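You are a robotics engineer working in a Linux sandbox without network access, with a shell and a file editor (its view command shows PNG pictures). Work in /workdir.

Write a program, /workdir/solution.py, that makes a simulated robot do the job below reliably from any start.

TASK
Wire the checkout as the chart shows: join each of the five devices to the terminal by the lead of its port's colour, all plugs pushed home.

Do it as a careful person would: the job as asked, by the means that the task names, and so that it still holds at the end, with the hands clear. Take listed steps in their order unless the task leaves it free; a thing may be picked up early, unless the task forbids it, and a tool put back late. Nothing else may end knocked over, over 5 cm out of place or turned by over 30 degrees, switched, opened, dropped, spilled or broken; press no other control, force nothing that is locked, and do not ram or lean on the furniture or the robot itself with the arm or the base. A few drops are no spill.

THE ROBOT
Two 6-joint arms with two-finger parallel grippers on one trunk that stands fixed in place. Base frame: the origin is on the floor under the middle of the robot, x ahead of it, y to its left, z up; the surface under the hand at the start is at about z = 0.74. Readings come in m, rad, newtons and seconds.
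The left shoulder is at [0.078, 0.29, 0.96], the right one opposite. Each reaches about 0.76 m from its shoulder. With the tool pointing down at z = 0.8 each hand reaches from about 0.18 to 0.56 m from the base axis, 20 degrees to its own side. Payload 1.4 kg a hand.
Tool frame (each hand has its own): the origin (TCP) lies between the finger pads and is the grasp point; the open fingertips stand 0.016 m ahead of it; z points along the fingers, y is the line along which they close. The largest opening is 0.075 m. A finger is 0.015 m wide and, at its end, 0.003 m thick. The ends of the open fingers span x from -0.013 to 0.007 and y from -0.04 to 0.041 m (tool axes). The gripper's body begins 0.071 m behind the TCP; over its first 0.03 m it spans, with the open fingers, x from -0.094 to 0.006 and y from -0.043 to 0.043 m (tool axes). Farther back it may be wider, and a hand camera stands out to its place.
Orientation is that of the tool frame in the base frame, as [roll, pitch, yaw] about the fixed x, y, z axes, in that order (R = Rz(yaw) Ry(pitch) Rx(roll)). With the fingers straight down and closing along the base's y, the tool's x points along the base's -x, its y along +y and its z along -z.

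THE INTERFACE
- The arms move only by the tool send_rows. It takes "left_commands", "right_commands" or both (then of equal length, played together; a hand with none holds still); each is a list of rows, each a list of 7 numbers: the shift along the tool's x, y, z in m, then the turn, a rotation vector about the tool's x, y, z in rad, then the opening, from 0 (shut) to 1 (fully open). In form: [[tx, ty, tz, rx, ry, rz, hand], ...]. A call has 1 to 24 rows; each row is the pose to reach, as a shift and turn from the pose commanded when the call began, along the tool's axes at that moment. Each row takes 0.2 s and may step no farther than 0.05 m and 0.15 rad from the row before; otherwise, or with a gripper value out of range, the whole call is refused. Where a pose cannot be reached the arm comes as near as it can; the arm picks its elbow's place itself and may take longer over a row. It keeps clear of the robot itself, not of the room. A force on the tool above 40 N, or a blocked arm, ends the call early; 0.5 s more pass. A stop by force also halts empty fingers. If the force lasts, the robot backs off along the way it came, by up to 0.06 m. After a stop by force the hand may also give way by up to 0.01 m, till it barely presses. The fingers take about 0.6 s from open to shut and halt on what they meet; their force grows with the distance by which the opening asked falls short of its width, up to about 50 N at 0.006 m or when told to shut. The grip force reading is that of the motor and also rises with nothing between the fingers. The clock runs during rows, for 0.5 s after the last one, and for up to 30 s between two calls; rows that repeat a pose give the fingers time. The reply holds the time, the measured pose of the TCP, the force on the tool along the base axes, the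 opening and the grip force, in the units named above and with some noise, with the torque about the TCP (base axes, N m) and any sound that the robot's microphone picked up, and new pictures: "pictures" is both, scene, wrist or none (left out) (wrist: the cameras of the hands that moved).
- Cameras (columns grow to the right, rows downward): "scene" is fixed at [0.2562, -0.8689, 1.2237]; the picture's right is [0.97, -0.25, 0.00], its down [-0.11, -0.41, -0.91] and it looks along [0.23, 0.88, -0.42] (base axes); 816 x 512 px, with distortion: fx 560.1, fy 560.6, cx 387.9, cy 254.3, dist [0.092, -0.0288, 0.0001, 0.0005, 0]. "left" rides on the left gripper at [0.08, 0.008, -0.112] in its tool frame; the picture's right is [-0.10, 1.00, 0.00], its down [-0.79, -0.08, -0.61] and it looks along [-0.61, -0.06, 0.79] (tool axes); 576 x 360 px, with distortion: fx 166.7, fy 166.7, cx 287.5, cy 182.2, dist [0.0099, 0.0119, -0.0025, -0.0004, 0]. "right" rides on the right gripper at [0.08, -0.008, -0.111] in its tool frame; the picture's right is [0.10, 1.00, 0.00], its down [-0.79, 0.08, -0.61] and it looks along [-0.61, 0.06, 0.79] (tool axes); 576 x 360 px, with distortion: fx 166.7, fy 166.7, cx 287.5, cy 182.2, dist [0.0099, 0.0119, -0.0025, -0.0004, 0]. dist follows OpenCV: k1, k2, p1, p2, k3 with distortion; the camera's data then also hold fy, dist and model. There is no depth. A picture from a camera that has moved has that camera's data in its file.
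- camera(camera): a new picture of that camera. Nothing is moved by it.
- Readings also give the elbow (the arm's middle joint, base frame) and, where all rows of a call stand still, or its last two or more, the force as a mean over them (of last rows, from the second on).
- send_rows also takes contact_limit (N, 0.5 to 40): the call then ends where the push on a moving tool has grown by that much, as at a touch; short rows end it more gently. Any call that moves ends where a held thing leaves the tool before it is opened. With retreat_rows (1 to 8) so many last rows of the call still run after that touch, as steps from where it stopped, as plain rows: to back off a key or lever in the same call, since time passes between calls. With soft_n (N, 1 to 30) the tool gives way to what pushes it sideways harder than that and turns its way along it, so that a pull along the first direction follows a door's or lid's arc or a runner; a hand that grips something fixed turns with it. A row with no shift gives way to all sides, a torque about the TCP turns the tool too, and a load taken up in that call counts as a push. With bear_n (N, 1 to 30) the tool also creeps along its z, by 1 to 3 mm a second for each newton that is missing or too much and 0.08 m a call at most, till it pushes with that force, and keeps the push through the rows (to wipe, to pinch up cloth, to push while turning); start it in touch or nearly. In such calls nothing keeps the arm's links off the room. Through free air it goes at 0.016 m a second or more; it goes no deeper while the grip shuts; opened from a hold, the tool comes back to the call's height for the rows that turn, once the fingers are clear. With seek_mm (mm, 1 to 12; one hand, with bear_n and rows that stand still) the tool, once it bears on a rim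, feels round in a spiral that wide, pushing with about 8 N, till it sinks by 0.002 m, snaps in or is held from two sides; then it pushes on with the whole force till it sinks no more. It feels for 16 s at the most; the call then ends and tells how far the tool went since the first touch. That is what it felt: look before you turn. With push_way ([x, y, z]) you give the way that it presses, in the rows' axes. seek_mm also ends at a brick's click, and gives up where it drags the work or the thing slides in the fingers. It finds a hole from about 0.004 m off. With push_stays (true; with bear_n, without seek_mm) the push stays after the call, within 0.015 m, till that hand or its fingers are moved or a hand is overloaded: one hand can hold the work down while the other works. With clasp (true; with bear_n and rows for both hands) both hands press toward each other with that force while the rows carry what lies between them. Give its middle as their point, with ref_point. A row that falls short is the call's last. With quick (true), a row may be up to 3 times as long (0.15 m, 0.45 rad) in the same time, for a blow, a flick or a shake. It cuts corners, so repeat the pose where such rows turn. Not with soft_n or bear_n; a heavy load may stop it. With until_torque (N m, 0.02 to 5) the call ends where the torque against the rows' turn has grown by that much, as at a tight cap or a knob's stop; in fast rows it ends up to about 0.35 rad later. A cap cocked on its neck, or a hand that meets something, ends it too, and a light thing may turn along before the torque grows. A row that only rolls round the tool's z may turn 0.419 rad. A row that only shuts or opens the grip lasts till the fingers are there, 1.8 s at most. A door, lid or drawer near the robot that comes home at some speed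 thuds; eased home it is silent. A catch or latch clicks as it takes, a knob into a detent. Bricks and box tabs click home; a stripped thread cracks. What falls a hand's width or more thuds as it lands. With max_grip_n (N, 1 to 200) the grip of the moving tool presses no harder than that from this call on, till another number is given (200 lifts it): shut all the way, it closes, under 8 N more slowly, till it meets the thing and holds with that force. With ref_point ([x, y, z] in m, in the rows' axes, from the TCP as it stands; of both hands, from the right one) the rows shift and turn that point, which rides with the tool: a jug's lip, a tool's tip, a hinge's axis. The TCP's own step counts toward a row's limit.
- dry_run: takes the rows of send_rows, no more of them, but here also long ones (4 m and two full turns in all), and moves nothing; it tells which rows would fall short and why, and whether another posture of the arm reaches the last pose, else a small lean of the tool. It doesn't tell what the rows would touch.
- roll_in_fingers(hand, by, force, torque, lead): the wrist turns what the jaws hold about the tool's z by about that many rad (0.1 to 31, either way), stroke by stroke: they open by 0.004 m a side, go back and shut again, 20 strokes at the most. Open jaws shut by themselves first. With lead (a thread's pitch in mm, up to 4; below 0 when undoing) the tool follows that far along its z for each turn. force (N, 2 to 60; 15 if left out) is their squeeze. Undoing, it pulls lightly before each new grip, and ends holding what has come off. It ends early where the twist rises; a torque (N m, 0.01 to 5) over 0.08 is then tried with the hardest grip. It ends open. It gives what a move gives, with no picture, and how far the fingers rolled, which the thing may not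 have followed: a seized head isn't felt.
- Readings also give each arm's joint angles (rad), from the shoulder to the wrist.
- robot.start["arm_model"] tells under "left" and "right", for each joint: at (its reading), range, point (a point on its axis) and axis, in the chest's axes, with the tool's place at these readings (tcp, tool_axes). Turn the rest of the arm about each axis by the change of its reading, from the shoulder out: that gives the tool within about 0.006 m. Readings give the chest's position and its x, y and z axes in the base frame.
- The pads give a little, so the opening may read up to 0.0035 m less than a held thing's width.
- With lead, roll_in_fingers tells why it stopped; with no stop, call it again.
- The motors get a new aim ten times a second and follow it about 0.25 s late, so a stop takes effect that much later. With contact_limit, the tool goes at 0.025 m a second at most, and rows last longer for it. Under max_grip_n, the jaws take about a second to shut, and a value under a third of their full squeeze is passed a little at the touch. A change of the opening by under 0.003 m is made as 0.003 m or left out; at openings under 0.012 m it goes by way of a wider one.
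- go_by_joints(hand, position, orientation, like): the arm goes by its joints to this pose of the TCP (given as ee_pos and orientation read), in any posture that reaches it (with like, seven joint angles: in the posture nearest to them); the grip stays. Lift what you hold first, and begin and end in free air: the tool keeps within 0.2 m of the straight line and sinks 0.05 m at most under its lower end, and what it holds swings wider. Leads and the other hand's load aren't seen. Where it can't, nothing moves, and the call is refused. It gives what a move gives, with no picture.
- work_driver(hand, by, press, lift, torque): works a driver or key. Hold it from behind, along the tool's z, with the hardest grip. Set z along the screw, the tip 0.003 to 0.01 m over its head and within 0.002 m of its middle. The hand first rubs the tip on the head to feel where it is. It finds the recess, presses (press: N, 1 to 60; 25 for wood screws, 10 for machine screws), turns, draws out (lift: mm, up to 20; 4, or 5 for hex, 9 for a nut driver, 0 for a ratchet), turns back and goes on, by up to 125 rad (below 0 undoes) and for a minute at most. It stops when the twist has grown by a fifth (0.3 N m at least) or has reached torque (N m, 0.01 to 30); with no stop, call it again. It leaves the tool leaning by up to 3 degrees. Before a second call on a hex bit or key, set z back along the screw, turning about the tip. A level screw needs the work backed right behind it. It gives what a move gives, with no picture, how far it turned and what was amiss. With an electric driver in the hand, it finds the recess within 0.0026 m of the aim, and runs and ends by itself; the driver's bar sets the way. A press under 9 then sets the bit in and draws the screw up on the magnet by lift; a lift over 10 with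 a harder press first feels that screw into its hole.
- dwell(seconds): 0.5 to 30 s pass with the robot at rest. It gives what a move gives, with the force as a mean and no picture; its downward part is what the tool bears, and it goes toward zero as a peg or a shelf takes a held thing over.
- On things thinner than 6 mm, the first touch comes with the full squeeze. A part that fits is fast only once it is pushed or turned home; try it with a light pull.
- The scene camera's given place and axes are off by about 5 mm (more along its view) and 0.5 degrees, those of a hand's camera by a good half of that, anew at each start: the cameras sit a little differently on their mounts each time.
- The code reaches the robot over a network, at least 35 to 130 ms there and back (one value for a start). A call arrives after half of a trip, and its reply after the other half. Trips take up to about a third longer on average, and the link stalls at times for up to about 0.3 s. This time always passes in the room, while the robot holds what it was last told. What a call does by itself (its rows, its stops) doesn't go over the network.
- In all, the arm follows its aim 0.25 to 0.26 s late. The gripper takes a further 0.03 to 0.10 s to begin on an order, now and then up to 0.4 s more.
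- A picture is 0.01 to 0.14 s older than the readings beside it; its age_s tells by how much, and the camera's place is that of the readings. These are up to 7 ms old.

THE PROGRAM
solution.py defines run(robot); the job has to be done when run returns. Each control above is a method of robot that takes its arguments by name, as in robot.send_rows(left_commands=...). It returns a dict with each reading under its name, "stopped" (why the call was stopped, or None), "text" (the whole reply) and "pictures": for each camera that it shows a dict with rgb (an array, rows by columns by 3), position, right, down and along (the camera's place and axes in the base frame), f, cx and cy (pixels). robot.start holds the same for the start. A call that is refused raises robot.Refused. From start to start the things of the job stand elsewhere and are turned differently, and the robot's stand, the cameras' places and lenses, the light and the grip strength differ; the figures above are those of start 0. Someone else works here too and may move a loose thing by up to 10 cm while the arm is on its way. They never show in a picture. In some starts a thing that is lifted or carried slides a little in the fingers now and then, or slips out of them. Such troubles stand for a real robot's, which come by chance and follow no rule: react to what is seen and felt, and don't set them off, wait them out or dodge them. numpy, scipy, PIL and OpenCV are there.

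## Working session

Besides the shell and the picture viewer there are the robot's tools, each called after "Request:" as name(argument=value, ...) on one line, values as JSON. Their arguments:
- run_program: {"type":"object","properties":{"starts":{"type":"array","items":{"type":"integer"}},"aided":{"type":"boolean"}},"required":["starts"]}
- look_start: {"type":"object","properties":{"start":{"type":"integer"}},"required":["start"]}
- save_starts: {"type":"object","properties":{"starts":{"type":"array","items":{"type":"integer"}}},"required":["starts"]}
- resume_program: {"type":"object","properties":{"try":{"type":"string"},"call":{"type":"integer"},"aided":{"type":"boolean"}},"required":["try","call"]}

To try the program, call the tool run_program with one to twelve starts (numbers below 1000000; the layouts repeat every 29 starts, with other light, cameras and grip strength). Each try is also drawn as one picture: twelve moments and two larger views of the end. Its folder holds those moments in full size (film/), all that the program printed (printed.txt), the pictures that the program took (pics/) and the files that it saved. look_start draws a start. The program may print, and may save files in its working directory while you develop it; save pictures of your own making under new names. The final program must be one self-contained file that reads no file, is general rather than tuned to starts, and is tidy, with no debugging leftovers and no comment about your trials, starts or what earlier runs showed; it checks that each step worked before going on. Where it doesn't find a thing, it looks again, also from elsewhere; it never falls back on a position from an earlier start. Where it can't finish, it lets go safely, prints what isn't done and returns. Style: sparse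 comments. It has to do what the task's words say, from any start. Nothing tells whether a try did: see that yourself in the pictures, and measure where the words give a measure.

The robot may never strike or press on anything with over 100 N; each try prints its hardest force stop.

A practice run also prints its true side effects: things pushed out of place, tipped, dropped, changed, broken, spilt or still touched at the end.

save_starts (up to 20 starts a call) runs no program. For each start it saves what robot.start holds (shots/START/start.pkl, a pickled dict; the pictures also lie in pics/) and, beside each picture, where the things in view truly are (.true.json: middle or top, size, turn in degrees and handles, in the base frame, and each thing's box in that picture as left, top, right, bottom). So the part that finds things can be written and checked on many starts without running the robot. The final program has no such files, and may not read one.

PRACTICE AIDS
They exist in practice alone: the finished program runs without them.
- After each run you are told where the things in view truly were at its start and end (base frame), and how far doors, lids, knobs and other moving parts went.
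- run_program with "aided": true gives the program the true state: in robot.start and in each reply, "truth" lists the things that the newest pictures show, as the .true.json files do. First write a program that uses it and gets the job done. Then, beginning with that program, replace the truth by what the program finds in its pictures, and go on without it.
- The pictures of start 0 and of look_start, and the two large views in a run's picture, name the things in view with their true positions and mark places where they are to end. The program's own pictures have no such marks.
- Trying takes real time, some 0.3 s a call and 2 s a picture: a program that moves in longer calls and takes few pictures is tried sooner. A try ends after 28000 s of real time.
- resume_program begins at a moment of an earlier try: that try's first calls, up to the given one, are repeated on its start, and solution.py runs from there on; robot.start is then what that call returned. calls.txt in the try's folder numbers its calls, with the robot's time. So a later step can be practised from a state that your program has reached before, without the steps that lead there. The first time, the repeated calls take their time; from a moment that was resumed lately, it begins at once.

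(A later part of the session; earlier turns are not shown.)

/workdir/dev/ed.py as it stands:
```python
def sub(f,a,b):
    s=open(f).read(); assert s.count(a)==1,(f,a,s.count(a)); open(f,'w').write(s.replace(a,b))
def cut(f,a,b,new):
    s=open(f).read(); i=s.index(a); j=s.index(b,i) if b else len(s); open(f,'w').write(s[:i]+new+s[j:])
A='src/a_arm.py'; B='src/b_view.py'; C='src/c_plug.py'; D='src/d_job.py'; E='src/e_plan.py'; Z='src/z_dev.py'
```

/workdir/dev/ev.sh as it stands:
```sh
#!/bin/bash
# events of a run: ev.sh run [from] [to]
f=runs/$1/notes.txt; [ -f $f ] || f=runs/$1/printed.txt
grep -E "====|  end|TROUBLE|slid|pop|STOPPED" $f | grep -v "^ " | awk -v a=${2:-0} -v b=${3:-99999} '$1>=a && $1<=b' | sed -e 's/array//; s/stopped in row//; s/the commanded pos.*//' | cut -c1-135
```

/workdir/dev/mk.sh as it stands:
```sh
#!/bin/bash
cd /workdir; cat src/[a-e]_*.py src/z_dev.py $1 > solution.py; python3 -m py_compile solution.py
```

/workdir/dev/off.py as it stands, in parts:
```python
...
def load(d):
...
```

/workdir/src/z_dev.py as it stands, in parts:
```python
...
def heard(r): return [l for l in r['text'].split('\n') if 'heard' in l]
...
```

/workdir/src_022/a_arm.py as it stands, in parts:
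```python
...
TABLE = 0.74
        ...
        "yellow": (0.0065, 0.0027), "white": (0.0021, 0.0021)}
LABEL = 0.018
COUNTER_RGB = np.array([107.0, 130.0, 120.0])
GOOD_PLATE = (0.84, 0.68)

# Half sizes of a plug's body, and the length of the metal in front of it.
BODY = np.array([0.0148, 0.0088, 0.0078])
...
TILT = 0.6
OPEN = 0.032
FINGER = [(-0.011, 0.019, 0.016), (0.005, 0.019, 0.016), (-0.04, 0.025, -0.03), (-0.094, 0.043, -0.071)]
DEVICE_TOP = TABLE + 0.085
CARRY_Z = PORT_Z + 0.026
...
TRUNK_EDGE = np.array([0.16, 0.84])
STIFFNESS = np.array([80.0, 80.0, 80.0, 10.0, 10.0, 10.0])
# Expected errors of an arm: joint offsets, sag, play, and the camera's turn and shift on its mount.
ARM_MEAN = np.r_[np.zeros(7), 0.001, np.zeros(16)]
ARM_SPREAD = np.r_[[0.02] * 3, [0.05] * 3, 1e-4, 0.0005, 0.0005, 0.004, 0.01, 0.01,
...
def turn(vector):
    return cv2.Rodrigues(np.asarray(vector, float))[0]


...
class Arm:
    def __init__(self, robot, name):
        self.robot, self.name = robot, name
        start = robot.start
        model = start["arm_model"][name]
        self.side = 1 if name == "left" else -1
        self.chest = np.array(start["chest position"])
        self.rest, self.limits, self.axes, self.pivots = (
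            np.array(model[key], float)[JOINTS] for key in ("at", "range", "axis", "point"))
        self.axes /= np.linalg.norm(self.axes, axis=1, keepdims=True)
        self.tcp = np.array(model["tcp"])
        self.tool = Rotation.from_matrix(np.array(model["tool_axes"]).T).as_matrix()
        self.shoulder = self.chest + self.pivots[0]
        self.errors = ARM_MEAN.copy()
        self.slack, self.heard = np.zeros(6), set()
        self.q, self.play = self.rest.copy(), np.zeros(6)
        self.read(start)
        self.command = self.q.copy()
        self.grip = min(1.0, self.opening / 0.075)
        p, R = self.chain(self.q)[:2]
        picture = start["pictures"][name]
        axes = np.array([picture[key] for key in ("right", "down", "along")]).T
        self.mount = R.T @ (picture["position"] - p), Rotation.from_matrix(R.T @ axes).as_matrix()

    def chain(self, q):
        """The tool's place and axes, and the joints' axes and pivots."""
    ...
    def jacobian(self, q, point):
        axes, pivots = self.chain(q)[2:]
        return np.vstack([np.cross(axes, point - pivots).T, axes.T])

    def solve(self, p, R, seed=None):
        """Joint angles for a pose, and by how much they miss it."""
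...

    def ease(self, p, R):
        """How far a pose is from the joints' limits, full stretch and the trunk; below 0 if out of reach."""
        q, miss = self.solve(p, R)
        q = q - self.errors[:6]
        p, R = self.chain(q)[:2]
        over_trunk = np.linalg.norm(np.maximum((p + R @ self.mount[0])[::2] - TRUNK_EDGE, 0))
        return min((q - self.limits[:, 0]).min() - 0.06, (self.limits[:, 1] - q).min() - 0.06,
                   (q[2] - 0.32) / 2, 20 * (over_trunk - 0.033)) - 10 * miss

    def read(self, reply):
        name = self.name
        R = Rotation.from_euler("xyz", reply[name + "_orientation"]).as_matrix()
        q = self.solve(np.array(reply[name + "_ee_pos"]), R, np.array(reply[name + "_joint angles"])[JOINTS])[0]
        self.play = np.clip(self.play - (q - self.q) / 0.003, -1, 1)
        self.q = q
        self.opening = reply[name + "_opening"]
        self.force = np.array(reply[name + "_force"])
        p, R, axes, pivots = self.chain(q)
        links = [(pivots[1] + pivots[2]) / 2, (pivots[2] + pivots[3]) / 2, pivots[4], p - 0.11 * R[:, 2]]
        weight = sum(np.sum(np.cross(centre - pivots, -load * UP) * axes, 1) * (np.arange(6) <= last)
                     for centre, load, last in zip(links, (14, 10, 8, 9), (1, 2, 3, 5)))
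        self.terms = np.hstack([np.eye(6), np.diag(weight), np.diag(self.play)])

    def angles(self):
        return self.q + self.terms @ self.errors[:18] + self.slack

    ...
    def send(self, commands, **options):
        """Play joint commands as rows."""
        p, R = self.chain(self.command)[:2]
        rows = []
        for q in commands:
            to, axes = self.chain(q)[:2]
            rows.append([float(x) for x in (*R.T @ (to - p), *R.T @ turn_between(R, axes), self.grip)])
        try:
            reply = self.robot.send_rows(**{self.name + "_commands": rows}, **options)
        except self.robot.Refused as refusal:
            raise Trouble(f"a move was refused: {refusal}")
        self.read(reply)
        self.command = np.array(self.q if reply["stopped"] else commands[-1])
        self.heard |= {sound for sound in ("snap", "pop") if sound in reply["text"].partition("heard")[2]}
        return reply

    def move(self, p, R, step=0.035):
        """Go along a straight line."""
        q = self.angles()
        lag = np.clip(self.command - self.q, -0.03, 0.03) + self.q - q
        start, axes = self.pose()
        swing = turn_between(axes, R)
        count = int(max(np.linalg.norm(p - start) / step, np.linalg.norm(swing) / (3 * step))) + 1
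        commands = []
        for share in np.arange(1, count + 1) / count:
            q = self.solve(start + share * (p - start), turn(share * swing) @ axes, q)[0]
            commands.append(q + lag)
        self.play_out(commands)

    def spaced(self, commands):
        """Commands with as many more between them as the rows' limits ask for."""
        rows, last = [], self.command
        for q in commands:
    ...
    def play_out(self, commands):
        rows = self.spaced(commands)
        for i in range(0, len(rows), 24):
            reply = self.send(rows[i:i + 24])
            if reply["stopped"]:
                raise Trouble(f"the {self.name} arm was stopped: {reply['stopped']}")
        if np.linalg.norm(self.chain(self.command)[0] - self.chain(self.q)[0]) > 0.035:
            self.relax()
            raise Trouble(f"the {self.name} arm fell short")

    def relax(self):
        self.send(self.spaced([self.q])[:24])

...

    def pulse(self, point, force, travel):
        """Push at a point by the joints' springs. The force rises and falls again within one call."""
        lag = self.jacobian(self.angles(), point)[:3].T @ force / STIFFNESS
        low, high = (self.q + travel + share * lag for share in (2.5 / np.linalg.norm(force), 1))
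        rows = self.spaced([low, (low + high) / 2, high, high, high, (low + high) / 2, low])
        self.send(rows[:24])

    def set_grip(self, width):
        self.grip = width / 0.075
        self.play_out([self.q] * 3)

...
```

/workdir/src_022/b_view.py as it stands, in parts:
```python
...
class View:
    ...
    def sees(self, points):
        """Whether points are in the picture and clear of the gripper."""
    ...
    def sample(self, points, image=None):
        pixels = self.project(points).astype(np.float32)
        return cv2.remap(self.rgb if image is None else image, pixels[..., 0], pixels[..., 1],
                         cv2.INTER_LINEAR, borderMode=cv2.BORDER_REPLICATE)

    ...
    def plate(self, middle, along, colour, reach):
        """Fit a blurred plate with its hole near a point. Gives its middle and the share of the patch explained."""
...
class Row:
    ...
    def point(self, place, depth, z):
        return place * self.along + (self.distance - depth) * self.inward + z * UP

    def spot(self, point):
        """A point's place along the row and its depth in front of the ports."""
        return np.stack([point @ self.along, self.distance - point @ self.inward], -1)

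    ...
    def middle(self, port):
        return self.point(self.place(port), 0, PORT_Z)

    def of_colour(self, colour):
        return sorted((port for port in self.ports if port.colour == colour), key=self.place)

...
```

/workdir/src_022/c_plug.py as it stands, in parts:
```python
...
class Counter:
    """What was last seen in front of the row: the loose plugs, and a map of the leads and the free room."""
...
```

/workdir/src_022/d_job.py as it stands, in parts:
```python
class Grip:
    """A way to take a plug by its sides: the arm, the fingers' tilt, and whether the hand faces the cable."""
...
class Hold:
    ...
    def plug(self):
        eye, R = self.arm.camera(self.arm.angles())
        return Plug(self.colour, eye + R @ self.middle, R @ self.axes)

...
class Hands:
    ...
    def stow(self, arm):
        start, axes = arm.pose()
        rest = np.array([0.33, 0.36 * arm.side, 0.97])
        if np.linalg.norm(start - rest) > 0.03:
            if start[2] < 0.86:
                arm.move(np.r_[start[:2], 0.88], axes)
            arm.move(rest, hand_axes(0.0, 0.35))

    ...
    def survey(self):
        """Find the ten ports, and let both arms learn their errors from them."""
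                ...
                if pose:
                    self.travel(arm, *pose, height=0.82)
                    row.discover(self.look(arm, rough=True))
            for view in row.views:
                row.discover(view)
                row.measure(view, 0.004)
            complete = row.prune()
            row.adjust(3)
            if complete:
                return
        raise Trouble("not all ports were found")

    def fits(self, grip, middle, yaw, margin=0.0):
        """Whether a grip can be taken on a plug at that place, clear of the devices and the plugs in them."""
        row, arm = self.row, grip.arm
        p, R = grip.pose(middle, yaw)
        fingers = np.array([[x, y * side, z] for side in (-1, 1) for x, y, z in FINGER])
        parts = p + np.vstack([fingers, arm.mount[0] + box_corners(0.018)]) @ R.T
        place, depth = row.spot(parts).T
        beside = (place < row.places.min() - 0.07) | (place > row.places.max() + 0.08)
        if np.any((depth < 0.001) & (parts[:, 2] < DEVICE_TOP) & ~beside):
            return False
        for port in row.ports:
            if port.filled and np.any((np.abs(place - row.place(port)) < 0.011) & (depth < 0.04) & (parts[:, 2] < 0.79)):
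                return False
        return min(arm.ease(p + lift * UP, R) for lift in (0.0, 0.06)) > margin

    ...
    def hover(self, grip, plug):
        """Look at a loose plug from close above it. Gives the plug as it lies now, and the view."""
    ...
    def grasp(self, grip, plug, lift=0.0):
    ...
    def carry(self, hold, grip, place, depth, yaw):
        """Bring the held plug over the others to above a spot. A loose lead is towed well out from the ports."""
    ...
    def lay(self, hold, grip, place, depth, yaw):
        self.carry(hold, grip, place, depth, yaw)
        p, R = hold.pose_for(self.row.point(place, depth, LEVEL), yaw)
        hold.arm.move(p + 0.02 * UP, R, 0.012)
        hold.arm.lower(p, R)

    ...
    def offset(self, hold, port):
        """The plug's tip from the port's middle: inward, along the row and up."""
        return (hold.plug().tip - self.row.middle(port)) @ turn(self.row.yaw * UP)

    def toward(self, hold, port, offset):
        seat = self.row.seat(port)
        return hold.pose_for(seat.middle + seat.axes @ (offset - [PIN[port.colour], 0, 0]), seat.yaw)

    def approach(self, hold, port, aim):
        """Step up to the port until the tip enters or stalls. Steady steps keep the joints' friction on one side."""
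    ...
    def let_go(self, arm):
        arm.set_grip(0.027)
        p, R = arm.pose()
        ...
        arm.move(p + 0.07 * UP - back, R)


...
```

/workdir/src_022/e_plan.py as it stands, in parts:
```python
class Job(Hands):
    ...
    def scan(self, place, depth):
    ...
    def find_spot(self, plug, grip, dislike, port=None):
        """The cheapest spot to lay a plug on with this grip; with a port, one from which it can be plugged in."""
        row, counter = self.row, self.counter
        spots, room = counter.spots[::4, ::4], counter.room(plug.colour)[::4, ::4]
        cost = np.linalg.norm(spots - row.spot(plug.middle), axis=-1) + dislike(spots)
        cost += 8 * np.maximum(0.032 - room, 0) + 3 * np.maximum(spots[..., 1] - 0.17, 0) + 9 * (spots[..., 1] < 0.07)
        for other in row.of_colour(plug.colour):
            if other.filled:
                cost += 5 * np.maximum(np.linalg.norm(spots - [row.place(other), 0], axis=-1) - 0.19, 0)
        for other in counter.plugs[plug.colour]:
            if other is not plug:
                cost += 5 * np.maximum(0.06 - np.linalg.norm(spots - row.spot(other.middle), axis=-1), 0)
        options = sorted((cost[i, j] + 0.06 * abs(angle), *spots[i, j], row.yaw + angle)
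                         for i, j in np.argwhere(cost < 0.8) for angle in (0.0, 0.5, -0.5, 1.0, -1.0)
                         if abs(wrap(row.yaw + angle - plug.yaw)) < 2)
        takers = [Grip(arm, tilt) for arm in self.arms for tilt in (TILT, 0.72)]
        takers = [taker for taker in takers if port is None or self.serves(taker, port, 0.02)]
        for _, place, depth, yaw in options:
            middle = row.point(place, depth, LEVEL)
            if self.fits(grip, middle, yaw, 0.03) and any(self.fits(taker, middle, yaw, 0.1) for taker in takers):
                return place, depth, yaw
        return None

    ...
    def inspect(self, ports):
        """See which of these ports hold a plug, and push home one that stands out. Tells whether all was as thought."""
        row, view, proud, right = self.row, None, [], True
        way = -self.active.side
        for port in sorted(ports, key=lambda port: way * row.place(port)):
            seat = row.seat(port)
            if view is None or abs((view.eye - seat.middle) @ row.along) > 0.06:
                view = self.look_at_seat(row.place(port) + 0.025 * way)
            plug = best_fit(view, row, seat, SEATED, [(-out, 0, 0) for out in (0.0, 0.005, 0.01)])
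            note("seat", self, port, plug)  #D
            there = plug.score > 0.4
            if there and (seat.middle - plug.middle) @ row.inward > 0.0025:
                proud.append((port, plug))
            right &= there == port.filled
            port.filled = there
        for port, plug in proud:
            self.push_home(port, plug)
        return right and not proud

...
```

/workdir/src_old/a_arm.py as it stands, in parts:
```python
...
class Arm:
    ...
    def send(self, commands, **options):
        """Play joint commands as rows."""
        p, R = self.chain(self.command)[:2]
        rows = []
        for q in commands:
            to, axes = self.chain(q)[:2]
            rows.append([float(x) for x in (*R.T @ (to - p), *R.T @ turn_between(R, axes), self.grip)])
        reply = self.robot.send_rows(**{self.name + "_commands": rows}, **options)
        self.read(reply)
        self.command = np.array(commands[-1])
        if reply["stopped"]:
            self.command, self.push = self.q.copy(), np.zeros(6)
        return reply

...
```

```bash
cd /workdir; cat > dev/i2.py <<'E'
import pickle,glob,numpy as np,collections,sys
PIN={"red":10,"blue":14,"green":10,"yellow":10,"white":15}
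for f in sorted(glob.glob('runs/'+sys.argv[1]+'/log.pkl')):
    D=pickle.load(open(f,'rb')); face=524 if D['row'][1]>0.495 else 474; cur=[]; 
    for e in D.get('ev',[]):
        n,tag,col,place,side,off,mid,axes,t,a,snap=e
        if t is None: continue
        true=t['centre'][0]*1000-(face-(15 if PIN[col]==10 else 13))+PIN[col]
        if tag=='step': last='%5.1f/%3.0f'%(off[0]*1000,true); cur=[]
        if tag=='lean': cur.append('%d:%5.1f/%3.0f%s'%(a[0],off[0]*1000,true,'*' if snap else ' '))
        if tag=='end': print(f[9:16],'%4d'%n,col[0],side[0],last,'|',' '.join(cur),'| z %.1f/%.0f'%(off[2]*1000,t['centre'][2]*1000-774))
E
python3 dev/i2.py '022_start[1235]'
```

```text
start1/  104 b l   1.3/  2 | 6:  2.0/  3  12:  8.3/  9  22: 13.3/ 14* | z 1.1/0
start1/  147 b l   3.1/  4 | 6:  4.4/  5  12:  7.7/  8  22: 13.3/ 14* | z 1.1/0
start1/  213 w r   1.3/  3 | 6:  1.8/  3  12:  7.0/  9  22: 13.5/ 15* | z 1.1/0
start1/  253 w r   3.3/  4 | 6:  4.8/  6  12:  8.9/ 10  22: 14.4/ 15* | z 0.2/0
start1/  291 r l   0.4/  1 | 6:  1.9/  2  12:  4.2/  5  22:  9.5/ 10* | z 0.5/0
start1/  332 r l   2.1/  2 | 6:  3.1/  3  12:  5.4/  5  22: 10.2/ 10* | z 0.1/0
start1/  374 y r   1.2/  2 | 6:  3.0/  3  12:  4.6/  5  22:  9.9/ 10* | z 0.0/0
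start1/  442 y r   2.1/  2 | 6:  3.9/  3  12:  5.3/  4  22: 10.4/ 10* | z 0.0/0
start1/  508 g r   4.0/  1 | 6:  5.1/  2  12:  7.0/  4  22: 13.1/ 10* | z -1.1/0
start1/  552 g r   3.2/  1 | 6:  3.5/  1  12:  3.5/  1  22:  3.4/  1  26:  3.5/  1  30: -2.8/ -5  | z 0.9/3
start1/  569 g r   4.1/  2 | 6:  8.5/  5  12:  9.5/  6  22: 12.7/ 10* | z -1.3/-1
start1/  603 g r   4.1/  2 | 6:  8.5/  5  12:  9.5/  6  22: 12.7/ 10* 6: 10.5/ 10  12: 10.5/ 10  22: 10.7/ 10  26:  8.3/ 10  30:  8.4/ 10  | z -0.1/0
start1/  625 g r   1.5/  2 | 6:  5.0/  4  12:  5.3/  4  22:  5.2/  4  26:  0.7/  1  | z 0.2/0
start1/  640 g r   1.6/  2 | 6:  4.7/  3  12:  6.0/  5  22: 10.5/ 10* | z 1.0/-1
start2/  131 b l   3.8/  3 | 6:  5.1/  4  12:  8.5/  8  22: 11.2/ 10  26: 14.5/ 14* | z 0.3/0
start2/  169 b l   4.2/  2 | 6:  7.0/  5  12: 10.0/  8  22: 10.8/  8  26: 11.2/  9  30: 10.0/  8  | z -1.4/0
start2/  185 b l   4.1/  2 | 6:  6.8/  5  12: 10.6/  8  22: 12.2/  9  26: 11.7/  9  30: 15.8/ 14* | z -0.1/0
start2/  223 w r   3.6/  4 | 6:  5.9/  6  12: 10.1/ 10  22: 15.3/ 15* | z 0.1/0
start2/  296 w r   3.9/  5 | 6:  4.9/  6  12:  9.2/ 10  22: 14.2/ 15* | z 0.4/0
start2/  363 r l   1.2/  1 | 6:  3.5/  3  12:  3.8/  3  22:  7.1/  6  26: 10.0/ 10* | z 1.5/0
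start2/  402 r l   4.1/  1 | 6:  6.1/  4  12:  7.9/  5  22: 12.9/ 10* | z -1.1/-1
start2/  442 y l   3.9/  1 | 6:  6.0/  3  12:  7.9/  5  22: 12.7/ 10* | z -1.4/-1
start2/  511 y r   4.9/  1 | 6:  5.3/  1  12:  8.0/  4  22: 13.8/ 10* | z -2.4/-1
start2/  550 g l   4.5/  2 | 6:  7.0/  3  12:  9.4/  5  22: 13.7/ 10* | z -1.5/-1
start2/  590 g r   2.9/  1 | 6:  4.5/  3  12:  5.5/  4  22: 11.2/ 10* | z -0.9/0
start3/  104 b l   2.1/  3 | 6:  4.0/  5  12:  7.6/  8  22: 13.1/ 14* | z 0.9/0
start3/  144 b l   4.2/  3 | 6:  5.5/  4  12:  9.1/  8  22: 14.7/ 14* | z -0.4/0
start3/  207 w r   1.3/  3 | 6:  2.2/  3  12:  7.8/  9  22: 14.2/ 15* | z 1.1/0
start3/  245 w r   3.0/  4 | 6:  5.3/  6  12:  8.8/  9  22: 14.7/ 15* | z 0.6/0
start3/  284 r l   4.0/  1 | 6:  5.1/  2  12:  7.7/  4  22: 13.5/ 10* | z -1.2/0
start3/  328 r l   2.2/  1 | 6:  2.6/  2  12:  3.8/  3  22:  6.9/  6  26: 10.6/ 10* | z 0.2/0
start3/  370 y r   0.6/  2 | 6:  2.5/  3  12:  3.9/  5  22:  9.2/ 10* | z 1.4/0
start3/  407 y r   5.0/  1 | 6:  6.1/  1  12:  6.2/  1  22: 10.3/  5  26: 14.1/ 10* | z -0.9/0
start3/  447 g r   5.7/  0 | 6:  7.7/  1  12:  7.8/  1  22:  7.8/  1  26:  7.9/  1  30: -1.5/ -8  | z 5.3/8
start3/  460 g r   5.2/ -1 | 6:  9.8/  3  12: 12.1/  5  22: 16.8/ 10* | z -0.9/-1
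start3/  498 g r   2.3/  1 | 6:  5.7/  3  12:  5.7/  4  22:  5.9/  4  26:  0.9/  0  | z 2.0/2
start3/  517 g r   3.0/  1 | 6:  6.7/  3  12:  6.8/  4  22:  7.0/  4  26:  2.1/  1  | z 0.4/1
start3/  536 g r   2.5/  1 | 6:  3.4/  1  12:  3.7/  1  22:  3.9/  1  26: -0.4/ -1  | z -4.1/-4
start3/  552 g r   2.9/  2 | 6:  5.9/  3  12:  6.2/  4  22:  6.0/  4  26:  1.6/  0  | z 0.8/1
start3/  568 g r   2.4/  1 | 6:  6.3/  3  12:  6.3/  4  22:  6.3/  4  26:  2.3/  1  | z 1.6/2
start3/  587 g r   2.5/  1 | 6:  4.2/  1  12:  4.3/  1  22:  4.4/  1  26: -1.5/ -3  | z -4.9/-5
start3/  603 g r   2.1/  1 | 6:  6.0/  3  12:  6.5/  4  22:  6.6/  4  26:  2.5/  1  | z 0.4/1
start3/  620 g r   2.9/  1 | 6:  6.0/  3  12:  6.2/  4  22:  6.3/  4  26:  2.5/  1  | z 0.7/1
start3/  674 g r   2.7/  2 | 6:  5.6/  3  12:  7.4/  5  22: 11.6/ 10* | z 0.7/0
start5/  112 b l   3.4/  3 | 6:  5.1/  5  12:  8.6/  9  22: 13.7/ 14* | z 0.9/0
start5/  155 b l   3.7/  4 | 6:  4.9/  5  12:  8.6/  9  22: 13.8/ 14* | z 1.5/0
start5/  224 w r   4.4/  4 | 6:  6.3/  5  12: 10.7/ 10  22: 12.2/ 11  26: 16.0/ 15* | z 1.4/0
start5/  327 w r   5.1/  1 | 6:  6.3/  1  12:  6.4/  1  22:  6.4/  1  | z 1.4/2
start5/  341 w r   4.8/  1 | 6:  6.3/  1  12:  6.5/  1  22:  6.5/  2  | z 0.3/1
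start5/  356 w r   5.2/  2 | 6:  7.2/  3  12:  9.5/  5  22: 19.6/ 15* | z -0.1/-1
start5/  392 y r   4.4/  1 | 6:  6.6/  3  12:  7.8/  3  22: 13.8/ 10* | z -0.5/-1
start5/  431 y r   4.0/  1 | 6:  6.1/  3  12:  6.4/  3  22: 10.4/  7  26: 12.3/ 10* | z 0.2/-1
start5/  470 r l   1.9/  2 | 6:  4.2/  3  12:  6.6/  6  22: 10.9/ 10* | z -0.1/0
start5/  509 r l   0.6/  1 | 6:  3.5/  3  12:  5.8/  6  22: 10.3/ 10* | z 0.2/0
start5/  617 g r   4.5/ -1 | 6:  7.2/  1  12:  7.4/  1  22:  7.3/  1  26:  2.2/ -3  | z -1.1/2
start5/  632 g r   4.5/  0 | 6:  6.9/  1  12:  6.9/  1  22:  7.1/  1  26:  1.0/ -4  | z 0.9/3
start5/  647 g r   5.0/  0 | 6:  7.7/  1  12:  7.7/  1  22:  7.7/  1  26: -0.4/ -6  | z 2.0/4
start5/  661 g r   4.2/ -1 | 6:  7.6/  1  12:  7.8/  1  22:  7.7/  1  26:  0.1/ -5  | z -0.0/2
start5/  676 g r   5.6/  0 | 6:  8.0/  1  12:  8.0/  1  22:  8.3/  1  26:  0.3/ -5  | z 1.0/3
start5/  690 g r   4.2/ -1 | 6:  6.9/  1  12:  7.1/  1  22:  7.2/  1  26: -0.7/ -6  | z 0.6/3
start5/  705 g r   4.5/ -1 | 6:  8.1/  1  12:  8.2/  1  22:  8.2/  1  26:  0.8/ -4  | z 4.3/6
start5/  721 g r   5.8/  1 | 6:  8.4/  1  12:  8.5/  1  22:  8.4/  1  26:  1.9/ -3  | z 0.7/4
start5/  774 g l   2.7/  2 | 6:  4.9/  3  12:  7.7/  6  22: 11.9/ 10* | z -0.2/0
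start5/  814 g r   3.8/  1 | 6:  7.3/  4  12:  8.2/  4  22:  9.7/  6  26:  8.6/  7  30:  9.3/  7  | z -0.2/-1
start5/  846 g r   3.8/  1 | 6:  7.3/  4  12:  8.2/  4  22:  9.7/  6  26:  8.6/  7  30:  9.3/  7  6:  4.2/  7  12:  5.6/  9* | z -0.6/-1
```

```bash
cd /workdir; cat > dev/i3.py <<'E'
import pickle,glob,numpy as np,collections,sys
from scipy.spatial.transform import Rotation as Ro
PIN={"red":10,"blue":14,"green":10,"yellow":10,"white":15}
PORTS=np.array([245,143,72,36,0,-36,-72,-145,-225,-305])
for f in sorted(glob.glob('runs/'+sys.argv[1]+'/log.pkl')):
    D=pickle.load(open(f,'rb')); face=524 if D['row'][1]>0.495 else 474; cur=[]; 
    for e in D.get('ev',[]):
        n,tag,col,place,side,off,mid,axes,t,a,snap=e
        if t is None: continue
        true=t['centre'][0]*1000-(face-(15 if PIN[col]==10 else 13))+PIN[col]
        if tag=='step': cur=[]; y0=t['centre'][1]*1000
        if tag=='lean' and a[0] in(6,12,22): cur.append('%d: %3.0f y%4.0f z%3.0f yaw%3.0f tilt%3.0f r%4.1f'%(a[0],true,t['centre'][1]*1000,t['centre'][2]*1000-774,t['yaw']+90,t['tilt']-90,np.degrees(axes[2,1])))
        if tag=='lean': top=a[0]
        if tag=='end' and (not snap or top>22): print(f[9:16],'%4d'%n,col[0],side[0],' | '.join(cur),'*'*snap)
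E
python3 dev/i3.py '022_start[1235]'; dev/ev.sh 022_start3 460 680 | grep -v STOP
```

```text
start1/  552 g r 6:   1 y -36 z -2 yaw  1 tilt  0 r-0.1 | 12:   1 y -36 z -3 yaw  1 tilt  0 r-0.1 | 22:   1 y -36 z -3 yaw  1 tilt  0 r 0.0 
start1/  603 g r 6:   5 y -36 z -1 yaw  1 tilt  1 r-0.7 | 12:   6 y -37 z -1 yaw  2 tilt  2 r-0.9 | 22:  10 y -36 z -1 yaw  1 tilt  2 r-0.4 | 6:  10 y -36 z  0 yaw  0 tilt  1 r-1.0 | 12:  10 y -36 z -1 yaw  0 tilt  1 r-1.2 | 22:  10 y -36 z -1 yaw  0 tilt  1 r-1.2 
start1/  625 g r 6:   4 y -37 z -1 yaw  0 tilt  1 r-1.1 | 12:   4 y -37 z -1 yaw  1 tilt  1 r-1.2 | 22:   4 y -37 z -1 yaw  1 tilt  1 r-1.5 
start2/  131 b l 6:   4 y 295 z  0 yaw  0 tilt -1 r-0.0 | 12:   8 y 295 z  0 yaw  0 tilt  0 r-0.1 | 22:  10 y 295 z  0 yaw  0 tilt  0 r-0.0 *
start2/  169 b l 6:   5 y  86 z -1 yaw -1 tilt  1 r 0.3 | 12:   8 y  86 z -1 yaw -1 tilt  2 r 0.3 | 22:   8 y  86 z -1 yaw -1 tilt  2 r 0.5 
start2/  185 b l 6:   5 y  86 z -1 yaw  0 tilt  1 r-0.1 | 12:   8 y  86 z -1 yaw  0 tilt  2 r-0.1 | 22:   9 y  86 z -1 yaw -1 tilt  2 r 0.1 *
start2/  363 r l 6:   3 y 193 z -1 yaw  0 tilt  2 r 0.4 | 12:   3 y 193 z -1 yaw  0 tilt  2 r 0.7 | 22:   6 y 193 z -1 yaw  0 tilt  2 r 0.7 *
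start3/  328 r l 6:   2 y  72 z  0 yaw -1 tilt  0 r 0.3 | 12:   3 y  72 z  0 yaw  0 tilt  0 r 0.2 | 22:   6 y  72 z  0 yaw  0 tilt  0 r-0.1 *
start3/  407 y r 6:   1 y-225 z  2 yaw  0 tilt  1 r 0.0 | 12:   1 y-225 z  2 yaw  0 tilt  1 r 0.3 | 22:   5 y-225 z  0 yaw  0 tilt  1 r 0.4 *
start3/  447 g r 6:   1 y-144 z  3 yaw  1 tilt  1 r 0.1 | 12:   1 y-145 z  3 yaw  1 tilt  0 r 0.1 | 22:   1 y-145 z  3 yaw  1 tilt  0 r 0.1 
start3/  498 g r 6:   3 y -37 z -1 yaw  1 tilt  2 r 0.0 | 12:   4 y -37 z -1 yaw  1 tilt  2 r-0.2 | 22:   4 y -37 z -1 yaw  1 tilt  2 r-0.3 
start3/  517 g r 6:   3 y -36 z -1 yaw  0 tilt  2 r-0.4 | 12:   4 y -37 z -1 yaw  0 tilt  2 r-0.7 | 22:   4 y -37 z -1 yaw  1 tilt  2 r-0.8 
start3/  536 g r 6:   1 y -38 z -4 yaw  0 tilt  1 r-0.2 | 12:   1 y -38 z -6 yaw  0 tilt  2 r-0.1 | 22:   1 y -38 z -6 yaw  0 tilt  2 r-0.3 
start3/  552 g r 6:   3 y -36 z -1 yaw  0 tilt  2 r-0.2 | 12:   4 y -36 z -1 yaw  0 tilt  2 r-0.3 | 22:   4 y -36 z -1 yaw  0 tilt  2 r-0.6 
start3/  568 g r 6:   3 y -36 z -1 yaw  0 tilt  2 r-0.2 | 12:   4 y -36 z -1 yaw  0 tilt  2 r-0.4 | 22:   4 y -36 z -1 yaw  0 tilt  2 r-0.6 
start3/  587 g r 6:   1 y -39 z -4 yaw  0 tilt  1 r-0.4 | 12:   1 y -39 z -5 yaw  0 tilt  1 r-0.4 | 22:   1 y -39 z -6 yaw  0 tilt  1 r-0.5 
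start3/  603 g r 6:   3 y -36 z -1 yaw  0 tilt  1 r 0.0 | 12:   4 y -36 z  0 yaw  0 tilt  1 r-0.3 | 22:   4 y -36 z  0 yaw  0 tilt  1 r-0.5 
start3/  620 g r 6:   3 y -36 z  0 yaw  0 tilt  1 r-0.2 | 12:   4 y -36 z  0 yaw  0 tilt  1 r-0.4 | 22:   4 y -36 z  0 yaw  0 tilt  1 r-0.5 
start5/  224 w r 6:   5 y-305 z  0 yaw  0 tilt  0 r-0.1 | 12:  10 y-305 z  0 yaw  0 tilt  1 r-0.2 | 22:  11 y-305 z  0 yaw  0 tilt  0 r-0.1 *
start5/  327 w r 6:   1 y -72 z  3 yaw  1 tilt  2 r-0.4 | 12:   1 y -72 z  2 yaw  1 tilt  2 r-0.4 | 22:   1 y -72 z  2 yaw  1 tilt  1 r-0.4 
start5/  341 w r 6:   1 y -74 z  1 yaw  1 tilt  2 r-0.3 | 12:   1 y -74 z  1 yaw  1 tilt  2 r-0.5 | 22:   2 y -74 z  1 yaw  1 tilt  2 r-0.5 
start5/  431 y r 6:   3 y-226 z  0 yaw  0 tilt  1 r 0.1 | 12:   3 y-226 z  0 yaw  0 tilt  1 r 0.1 | 22:   7 y-225 z -1 yaw  0 tilt  2 r 0.3 *
start5/  617 g r 6:   1 y -39 z  3 yaw  0 tilt  2 r-0.3 | 12:   1 y -39 z  3 yaw  1 tilt  2 r-0.4 | 22:   1 y -39 z  3 yaw  1 tilt  2 r-0.5 
start5/  632 g r 6:   1 y -37 z  4 yaw  0 tilt  2 r-0.3 | 12:   1 y -37 z  4 yaw  0 tilt  2 r-0.5 | 22:   1 y -37 z  4 yaw  0 tilt  2 r-0.5 
start5/  647 g r 6:   1 y -36 z  4 yaw  0 tilt  2 r-0.3 | 12:   1 y -36 z  4 yaw  0 tilt  2 r-0.5 | 22:   1 y -36 z  4 yaw  0 tilt  2 r-0.7 
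start5/  661 g r 6:   1 y -37 z  4 yaw  0 tilt  2 r-0.4 | 12:   1 y -37 z  4 yaw  0 tilt  2 r-0.6 | 22:   1 y -37 z  3 yaw  1 tilt  2 r-0.6 
start5/  676 g r 6:   1 y -34 z  3 yaw  0 tilt  2 r-0.2 | 12:   1 y -35 z  3 yaw  0 tilt  2 r-0.4 | 22:   1 y -34 z  3 yaw  0 tilt  2 r-0.5 
start5/  690 g r 6:   1 y -38 z  4 yaw  0 tilt  2 r-0.4 | 12:   1 y -38 z  4 yaw  0 tilt  2 r-0.6 | 22:   1 y -38 z  4 yaw  0 tilt  2 r-0.5 
start5/  705 g r 6:   1 y -37 z  5 yaw  0 tilt  3 r-0.4 | 12:   1 y -37 z  6 yaw  0 tilt  3 r-0.8 | 22:   1 y -37 z  6 yaw  0 tilt  3 r-0.8 
start5/  721 g r 6:   1 y -36 z  1 yaw  0 tilt  2 r-0.8 | 12:   1 y -36 z  1 yaw  1 tilt  2 r-1.0 | 22:   1 y -36 z  2 yaw  1 tilt  2 r-1.2 
start5/  814 g r 6:   4 y-145 z -1 yaw -1 tilt  2 r-0.3 | 12:   4 y-145 z -1 yaw  0 tilt  2 r-0.4 | 22:   6 y-145 z -1 yaw  0 tilt  3 r-0.6 
460   end [16.5 -0.3 -0.9] [ 0.2 -1.9 -0.5] [ 509. -145.  773.] -90.0 92
465 ==== wire green [-45.4 157.9] 90 right 0.6 0 -> -37.2 t 557.2
481 slid moved [-3.7 -0.2  1.3] [-0.1  1.4  0. ] tip [-3.7 -0.2  0.7] score 0.71 from tcp [ 6.4 -0.  -9.3] pitch 2.8
498   end [ 2.1 -1.7  2. ] [-0.3  1.2  0.8] [500. -39. 776.] -89.0 90
517   end [ 2.2 -2.1  0.4] [-0.9  0.5  0.7] [500. -39. 775.] -89.0 91
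536   end [ 2.  -5.7 -4.1] [-0.3  0.2 -0.1] [500. -43. 770.] -90.0 91
552   end [ 2.1 -1.5  0.8] [-0.5  0.5  0.3] [500. -39. 775.] -89.0 90
568   end [ 2.1 -1.7  1.6] [-0.5  0.8  0.4] [500. -38. 776.] -89.0 90
587   end [ 2.1 -6.2 -4.9] [-0.4  0.1  0.1] [500. -43. 769.] -90.0 91
603   end [ 2.5 -2.2  0.4] [-0.5  0.3  0.4] [500. -38. 775.] -89.0 90
620   end [ 2.5 -1.8  0.7] [-0.6  0.8  0.1] [500. -38. 775.] -90.0 89
635 TROUBLE the green plug did not go in
638 ==== wire green [-62.7  86.6] -21 right 0.6 0 -> -37.4 t 770.9
674   end [11.  -0.   0.7] [ 0.1 -1.5 -0.5] [509. -36. 774.] -90.0 91
```

```bash
cd /workdir; cat > dev/i4.py <<'E'
import pickle,glob,numpy as np,collections,sys
PIN={"red":10,"blue":14,"green":10,"yellow":10,"white":15}
T=collections.Counter(); Y=collections.Counter(); Z=[]
for f in sorted(glob.glob('runs/'+sys.argv[1]+'/log.pkl')):
    D=pickle.load(open(f,'rb')); face=524 if D['row'][1]>0.495 else 474; cur=[]; first=None
    for e in D.get('ev',[]):
        n,tag,col,place,side,off,mid,axes,t,a,snap=e
        if t is None: continue
        true=t['centre'][0]*1000-(face-(15 if PIN[col]==10 else 13))+PIN[col]
        if tag=='step':
            rec=None
            if off[0]<-0.004: first=(t['tilt']-90,t['yaw']+90,np.degrees(np.arcsin(axes[2,0])),off[0]*1000-true+1,off[2]*1000-(t['centre'][2]*1000-774))
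        if tag=='lean' and a[0]==12: rec=(true,t['tilt']-90,t['yaw']+90)
        if tag=='lean': top=a[0]
        if tag=='end' and rec and rec[0]>2.5 and first:
            out=('ok%d'%(22 if top<=22 else 26) if snap else 'jam'); T[first[0],out]+=1; Y[first[1],out]+=1; Z.append(first)
for name,C in (('free tilt',T),('free yaw',Y)):
    print(name)
    for k in sorted({k[0] for k in C}): print(' ',k,[C[k,o] for o in('ok22','ok26','jam')])
Z=np.array(Z); print(Z.mean(0),Z.std(0)); print(np.corrcoef(Z.T).round(2))
E
python3 dev/i4.py '02[12]_start*'
```

```text
free tilt
  -5 [0, 0, 1]
  -1 [3, 0, 0]
  0 [40, 8, 2]
  1 [23, 3, 9]
  2 [5, 2, 5]
  4 [1, 0, 0]
free yaw
  -1.0 [10, 3, 1]
  0.0 [50, 10, 13]
  1.0 [12, 0, 3]
[ 0.53921569  0.00980392  0.14256377  1.53406882 -0.00588726] [0.97690556 0.53312063 0.30408384 1.78552019 0.7852235 ]
[[ 1.   -0.1   0.41  0.19  0.01]
 [-0.1   1.    0.03 -0.06 -0.06]
 [ 0.41  0.03  1.    0.27 -0.14]
 [ 0.19 -0.06  0.27  1.   -0.8 ]
 [ 0.01 -0.06 -0.14 -0.8   1.  ]]
```

```bash
cd /workdir; python3 - <<'E'
exec(open('dev/ed.py').read())
sub(A,"STIFFNESS = np.array([80.0, 80.0, 80.0, 10.0, 10.0, 10.0])\n","STIFFNESS = np.array([80.0, 80.0, 80.0, 10.0, 10.0, 10.0])\nDRAG = np.array([0.004, 0.013, 0.009, 0.008, 0.005, 0.005])\n")
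sub(A,"        self.slack, self.heard = np.zeros(6), set()\n","        self.slack, self.heard = np.zeros(6), set()\n        self.wall, self.adrift = None, 0\n")
cut(A,"    def ease(self, p, R):","    def read(self, reply):",'''    def ease(self, p, R):
        """How far a pose is from the joints' limits, full stretch, the trunk and the wall; below 0 if out of reach."""
        q, miss = self.solve(p, R)
        room = 1.0
        if self.wall is not None:
            normal, place = self.wall
            hand = p + np.vstack([HAND, self.mount[0]]) @ R.T
            room = place - max((self.chain(q)[3][2:] @ normal).max() + 0.055, (hand @ normal).max() + 0.02)
        q = q - self.errors[:6]
        p, R = self.chain(q)[:2]
        over_trunk = np.linalg.norm(np.maximum((p + R @ self.mount[0])[::2] - TRUNK_EDGE, 0))
        return min((q - self.limits[:, 0]).min() - 0.06, (self.limits[:, 1] - q).min() - 0.06,
                   (q[2] - 0.32) / 2, 20 * (over_trunk - 0.033), 20 * room) - 10 * miss

''')
sub(A,"FINGER = [(-0.011, 0.019, 0.016), (0.005, 0.019, 0.016), (-0.04, 0.025, -0.03), (-0.094, 0.043, -0.071)]\n",
"HAND = np.array([(x, y * side, z) for side in (-1, 1) for x, y, z in (\n    (-0.011, 0.019, 0.016), (0.005, 0.019, 0.016), (-0.04, 0.025, -0.03), (-0.094, 0.043, -0.071))])\n")
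sub(A,'''        self.command = np.array(self.q if reply["stopped"] else commands[-1])
''','''        self.command = np.array(commands[-1])
        if reply["stopped"]:
            self.command, self.adrift = self.q.copy(), 2
''')
sub(A,'''            commands.append(q + lag)
        self.play_out(commands)
''','''            commands.append(q + lag)
        self.play_out(commands)
        # After a stop the commanded pose is known only roughly; in free air it lies just ahead of the arm.
        if self.adrift and count > 1:
            self.command, self.adrift = self.q - self.play * DRAG, self.adrift - 1
''')
sub(A,"        if np.linalg.norm(self.chain(self.command)[0] - self.chain(self.q)[0]) > 0.035:","        if not self.adrift and np.linalg.norm(self.chain(self.command)[0] - self.chain(self.q)[0]) > 0.035:")
cut(A,"    def pulse(self","    def set_grip",'''    def pulse(self, point, force, travel, rocks=((0, 0, 0),) * 3):
        """Push at a point by the joints' springs, with a torque for each row at full force, and ease off again."""
        springs = self.jacobian(self.angles(), point).T / STIFFNESS[:, None]
        low, high = (self.q + travel + share * springs[:, :3] @ force for share in (2.5 / np.linalg.norm(force), 1))
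        self.play_rows = self.spaced([low, (low + high) / 2, *(high + springs[:, 3:] @ rock for rock in rocks),
                                      (low + high) / 2, low])
        self.send(self.play_rows[:24])

''')
sub(A,"self.play_rows = self.spaced([low, (low + high) / 2, *(high + springs[:, 3:] @ rock for rock in rocks),\n                                      (low + high) / 2, low])\n        self.send(self.play_rows[:24])",
"rows = [low, (low + high) / 2, *(high + springs[:, 3:] @ rock for rock in rocks), (low + high) / 2, low]\n        self.send(self.spaced(rows)[:24])")
sub(D,'''        fingers = np.array([[x, y * side, z] for side in (-1, 1) for x, y, z in FINGER])
        parts = p + np.vstack([fingers, arm.mount[0]''','''        parts = p + np.vstack([HAND, arm.mount[0]''')
sub(D,"rest = np.array([0.33, 0.36 * arm.side, 0.97])","rest = np.array([0.33, 0.34 * arm.side, 0.97])")
sub(E,"            there = plug.score > 0.4\n","            there = plug.score > 0.3 and view.plate(row.middle(port), row.along, port.colour, 0.003)[1] < 0.4\n")
sub(E,"if self.fits(grip, middle, yaw, 0.03) and any(self.fits(taker, middle, yaw, 0.1) for taker in takers):",
"if self.fits(grip, middle, yaw, 0.03) and any(\n                    all(self.fits(taker, middle, yaw + twist, 0.08) for twist in (-0.3, 0.3)) for taker in takers):")
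E
cat > dev/w4.py <<'E'
exec(open('dev/off.py').read())
for run in ('022_start1','022_start2','022_start3','022_start5','022_start6','022_start8','022_start9','022_start10','021_start0','021_start4'):
    row=load('runs/'+run); out=[]
    for v in row.views:
        if v.__dict__.get('call',0)<48 and row.spot(v.eye)[0]>row.places.max()-0.06:
            places=row.places.max()+np.arange(0.05,0.4,0.004)
            P=row.point(places[:,None,None],np.linspace(0.0,0.25,26)[:,None],TABLE)
            rgb=v.sample(P)/COUNTER_RGB; seen=v.sees(P)
            bare=(rgb.mean(-1)>0.45)&(rgb[...,1]>0.87*rgb.max(-1))&(rgb.min(-1)>0.85*rgb.max(-1))
            end=(seen.sum(1)>7)&((bare&seen).sum(1)<0.3*seen.sum(1))
            out.append('%d:%.3f(%d)'%(v.call,places[end][0]-row.places.max() if end.any() else 0,end.sum()))
    print(run,out)
E
python3 dev/w4.py
```

```text
022_start1 ['30:0.198(51)', '33:0.198(2)']
022_start2 ['10:0.000(0)', '30:0.198(51)', '33:0.198(51)']
022_start3 ['10:0.202(1)', '28:0.000(0)', '30:0.000(0)', '33:0.198(1)']
022_start5 ['10:0.000(0)', '30:0.206(5)', '33:0.198(2)', '45:0.198(2)', '47:0.198(2)']
022_start6 ['10:0.198(2)', '28:0.000(0)', '30:0.210(5)', '33:0.198(1)']
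022_start8 ['10:0.000(0)', '28:0.000(0)', '30:0.202(1)', '33:0.198(1)', '45:0.198(2)', '47:0.198(1)']
022_start9 ['10:0.000(0)', '30:0.214(1)', '33:0.198(1)', '45:0.198(2)', '47:0.198(2)']
022_start10 ['30:0.206(1)', '33:0.198(47)']
021_start0 ['10:0.070(1)', '30:0.198(1)', '33:0.198(2)', '45:0.198(2)', '47:0.198(2)']
021_start4 ['10:0.000(0)', '30:0.202(5)', '33:0.198(1)']
```

```bash
cd /workdir; python3 - <<'E'
exec(open('dev/ed.py').read())
sub(A,"LABEL = 0.018\n","LABEL = 0.018\n# The room between the last port on the left and the wall.\nWALL = 0.198\n")
sub(D,"""            if complete:
                return
""","""            if complete:
                for arm in self.arms:
                    arm.wall = row.along, row.places.max() + WALL
                return
""")
E
cat > dev/j1.py <<'E'
def truth(hold, port, job):
    T = [t for t in REC.last.get('truth', []) if t['name'] == port.colour + ' plug']
    t = min(T, key=lambda t: np.linalg.norm(t['centre'] - hold.plug().middle))
    return t['centre'][0] * 1000 - (511 if PIN[port.colour] > 0.012 else 509) + PIN[port.colour] * 1000, t
def main(job):
    row = job.row; job.survey(); job.counter = Counter(row)
    for colour, place in (('white', -0.2), ('yellow', -0.33)):
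        job.scan(place, 0.15)
        plug = max(job.counter.plugs[colour], key=lambda p: row.spot(p.middle)[0]); port = row.of_colour(colour)[colour == 'white']
        grip = Grip(job.arms[1], TILT); arm = grip.arm
        plug, view = job.hover(grip, plug); hold = job.grasp(grip, plug)
        job.carry(hold, grip, row.place(port), 0.06, row.yaw)
        base = hold.middle.copy(), hold.axes.copy()
        for pitch in ((0, 3, 5, -3) if colour == 'white' else (0, 2, 3, 4, 6, -2, -4, 3, 4)):
            # pretend that the plug is pitched, so that it is held with its nose up by that much
            half = BODY[0] + PIN[colour]; axes = base[1] @ turn([0, np.radians(pitch), 0])
            hold.middle, hold.axes = base[0] + half * (base[1][:, 0] - axes[:, 0]), axes
            arm.move(*job.toward(hold, port, np.array([-0.028, 0, 0])), 0.01)
            job.approach(hold, port, np.array([0, 0.0004])); arm.heard.clear(); out = ['%s pitch %d tilt %d:' % (colour, pitch, truth(hold, port, job)[1]['tilt'] - 90)]
            A = row.along
            for force, rock in ((6, 0), (12, 0), (22, 0), (22, 0.4), (22, 0.8), (22, -0.4), (22, -0.8)):
                q = arm.angles(); offset = job.offset(hold, port)
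                travel = arm.solve(*job.toward(hold, port, offset + [0.002, 0, 0]), q)[0] - q
                arm.pulse(hold.plug().tip, force * row.inward, travel, [rock * A] * 3)
                d, t = truth(hold, port, job); out.append('%d/%.1f:%.0f,%d%s%s' % (force, rock, d, t['tilt'] - 90, '*' * ('snap' in arm.heard), 'B' * bool(REC.last['stopped'])))
                if 'snap' in arm.heard or force > 12 and d < 2: break
            arm.relax(); out.append('| pull')
            for force in (4, 6, 8, 11, 14, 18, 22):
                if truth(hold, port, job)[0] < 2: break
                arm.pulse(hold.plug().tip, -force * row.inward, np.zeros(6))
                d, t = truth(hold, port, job); out.append('%d:%.0f,z%.0f%s' % (force, d, t['centre'][2] * 1000, '*' * ('pop' in arm.heard)))
            print(*out)
            arm.move(*job.toward(hold, port, np.array([-0.028, 0, 0.01])), 0.01)
        job.lay(hold, grip, -0.05, 0.17, row.yaw); job.let_go(arm)
E
dev/mk.sh dev/j1.py
```

```text
(no output)
```

Request:
run_program(starts=[0], aided=true)

```text
start 0: the program ran to its end; ended at 601 s after 416 calls; force stops 0; side effects: pos yellow lead a is still touched; picture: runs/023_start0/film.png
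truly, at the start (base frame, m): blue lead middle [0.376, 0.122, 0.743]; blue plug middle [0.398, 0.183, 0.748], turned -76.0 degrees; blue plug middle [0.425, 0.079, 0.748], turned -75.0 degrees; red lead middle [0.451, -0.019, 0.743]; red plug middle [0.487, 0.035, 0.748], turned -91.0 degrees; red plug middle [0.486, -0.073, 0.748], turned -91.0 degrees; green lead middle [0.443, 0.257, 0.743]; green plug middle [0.478, 0.31, 0.748], turned -90.0 degrees; green plug middle [0.477, 0.202, 0.748], turned -90.0 degrees; yellow lead middle [0.455, -0.379, 0.743]; yellow plug middle [0.469, -0.317, 0.748], turned -70.0 degrees; yellow plug middle [0.506, -0.418, 0.748], turned -70.0 degrees; white lead middle [0.396, -0.177, 0.743]; white plug middle [0.443, -0.132, 0.748], turned -102.0 degrees; white plug middle [0.421, -0.238, 0.748], turned -102.0 degrees
truly, at the end (base frame, m): blue lead middle [0.376, 0.122, 0.743]; blue plug middle [0.398, 0.183, 0.748], turned -76.0 degrees; blue plug middle [0.425, 0.079, 0.748], turned -75.0 degrees; red lead middle [0.44, -0.022, 0.743]; red plug middle [0.487, 0.035, 0.748], turned -91.0 degrees; red plug middle [0.466, -0.07, 0.748], turned -90.0 degrees; green lead middle [0.443, 0.257, 0.743]; green plug middle [0.478, 0.31, 0.748], turned -90.0 degrees; green plug middle [0.477, 0.202, 0.748], turned -90.0 degrees; yellow lead middle [0.319, -0.109, 0.747]; yellow plug middle [0.368, -0.042, 0.767], turned -90.0 degrees; yellow plug middle [0.335, -0.186, 0.748], turned -111.0 degrees; white lead middle [0.34, -0.1, 0.743]; white plug middle [0.371, -0.042, 0.748], turned -90.0 degrees; white plug middle [0.39, -0.147, 0.748], turned -72.0 degrees; wiring chart middle [0.8, -0.106, 0.873], turned -89.0 degrees
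0.0:5,7 22/0.4:5,6 22/0.8:5,6 22/-0.4:6,6 22/-0.8:5,6B | pull 4:5,z771 6:5,z771 8:-14,z762
yellow pitch 4 tilt 6: 6/0.0:1,6 12/0.0:1,6 22/0.0:1,6 | pull
yellow pitch 6 tilt 8: 6/0.0:2,8 12/0.0:4,9 22/0.0:4,9 22/0.4:5,9 22/0.8:5,9 22/-0.4:5,9 22/-0.8:5,8B | pull 4:5,z770 6:4,z770 8:4,z770 11:-16,z760
yellow pitch -2 tilt 0: 6/0.0:1,0 12/0.0:5,1 22/0.0:10,2* | pull 4:10,z773 6:10,z773 8:10,z773 11:10,z773 14:7,z773 18:-18,z761*
yellow pitch -4 tilt 1: 6/0.0:3,1 12/0.0:5,2 22/0.0:10,2* | pull 4:10,z773 6:10,z773 8:10,z773 11:9,z773 14:-17,z759*
yellow pitch 3 tilt 8: 6/0.0:3,8 12/0.0:4,8 22/0.0:5,8 22/0.4:5,8 22/0.8:5,8 22/-0.4:5,8 22/-0.8:5,8B | pull 4:4,z771 6:4,z771 8:4,z771 11:-16,z758
yellow pitch 4 tilt 8: 6/0.0:2,8 12/0.0:4,8 22/0.0:5,9 22/0.4:5,8 22/0.8:5,8 22/-0.4:5,8 22/-0.8:4,8B | pull 4:4,z771 6:4,z771 8:4,z771 11:-15,z761
Traceback (most recent call last):
  File "solution.py", line 1370, in run
    try: main(job)
         ~~~~^^^^^
  File "solution.py", line 1406, in main
    job.lay(hold, grip, -0.05, 0.17, row.yaw); job.let_go(arm)
    ~~~~~~~^^^^^^^^^^^^^^^^^^^^^^^^^^^^^^^^^^
  File "solution.py", line 1008, in lay
    hold.arm.lower(p, R)
    ~~~~~~~~~~~~~~^^^^^^
  File "solution.py", line 247, in lower
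    self.shift(p + gap * UP, R)
    ~~~~~~~~~~^^^^^^^^^^^^^^^^^
  File "solution.py", line 238, in shift
    self.play_out([self.command + gain * (self.solve(p, R, q)[0] - q)])
    ~~~~~~~~~~~~~^^^^^^^^^^^^^^^^^^^^^^^^^^^^^^^^^^^^^^^^^^^^^^^^^^^^^^
  File "solution.py", line 230, in play_out
    raise Trouble(f"the {self.name} arm fell short")
<run_path>.Trouble: the right arm fell short
Traceback (most recent call last):
  File "solution.py", line 1370, in run
    try: main(job)
         ~~~~^^^^^
  File "solution.py", line 1406, in main
    job.lay(hold, grip, -0.05, 0.17, row.yaw); job.let_go(arm)
    ~~~~~~~^^^^^^^^^^^^^^^^^^^^^^^^^^^^^^^^^^
  File "solution.py", line 1008, in lay
    hold.arm.lower(p, R)
    ~~~~~~~~~~~~~~^^^^^^
  File "solution.py", line 247, in lower
    self.shift(p + gap * UP, R)
    ~~~~~~~~~~^^^^^^^^^^^^^^^^^
  File "solution.py", line 238, in shift
    self.play_out([self.command + gain * (self.solve(p, R, q)[0] - q)])
    ~~~~~~~~~~~~~^^^^^^^^^^^^^^^^^^^^^^^^^^^^^^^^^^^^^^^^^^^^^^^^^^^^^^
  File "solution.py", line 230, in play_out
    raise Trouble(f"the {self.name} arm fell short")
<run_path>.Trouble: the right arm fell short

cpu 11.728886488 FILLED 0 {'red': 0, 'blue': 0, 'green': 0, 'yellow': 0, 'white': 0}
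```

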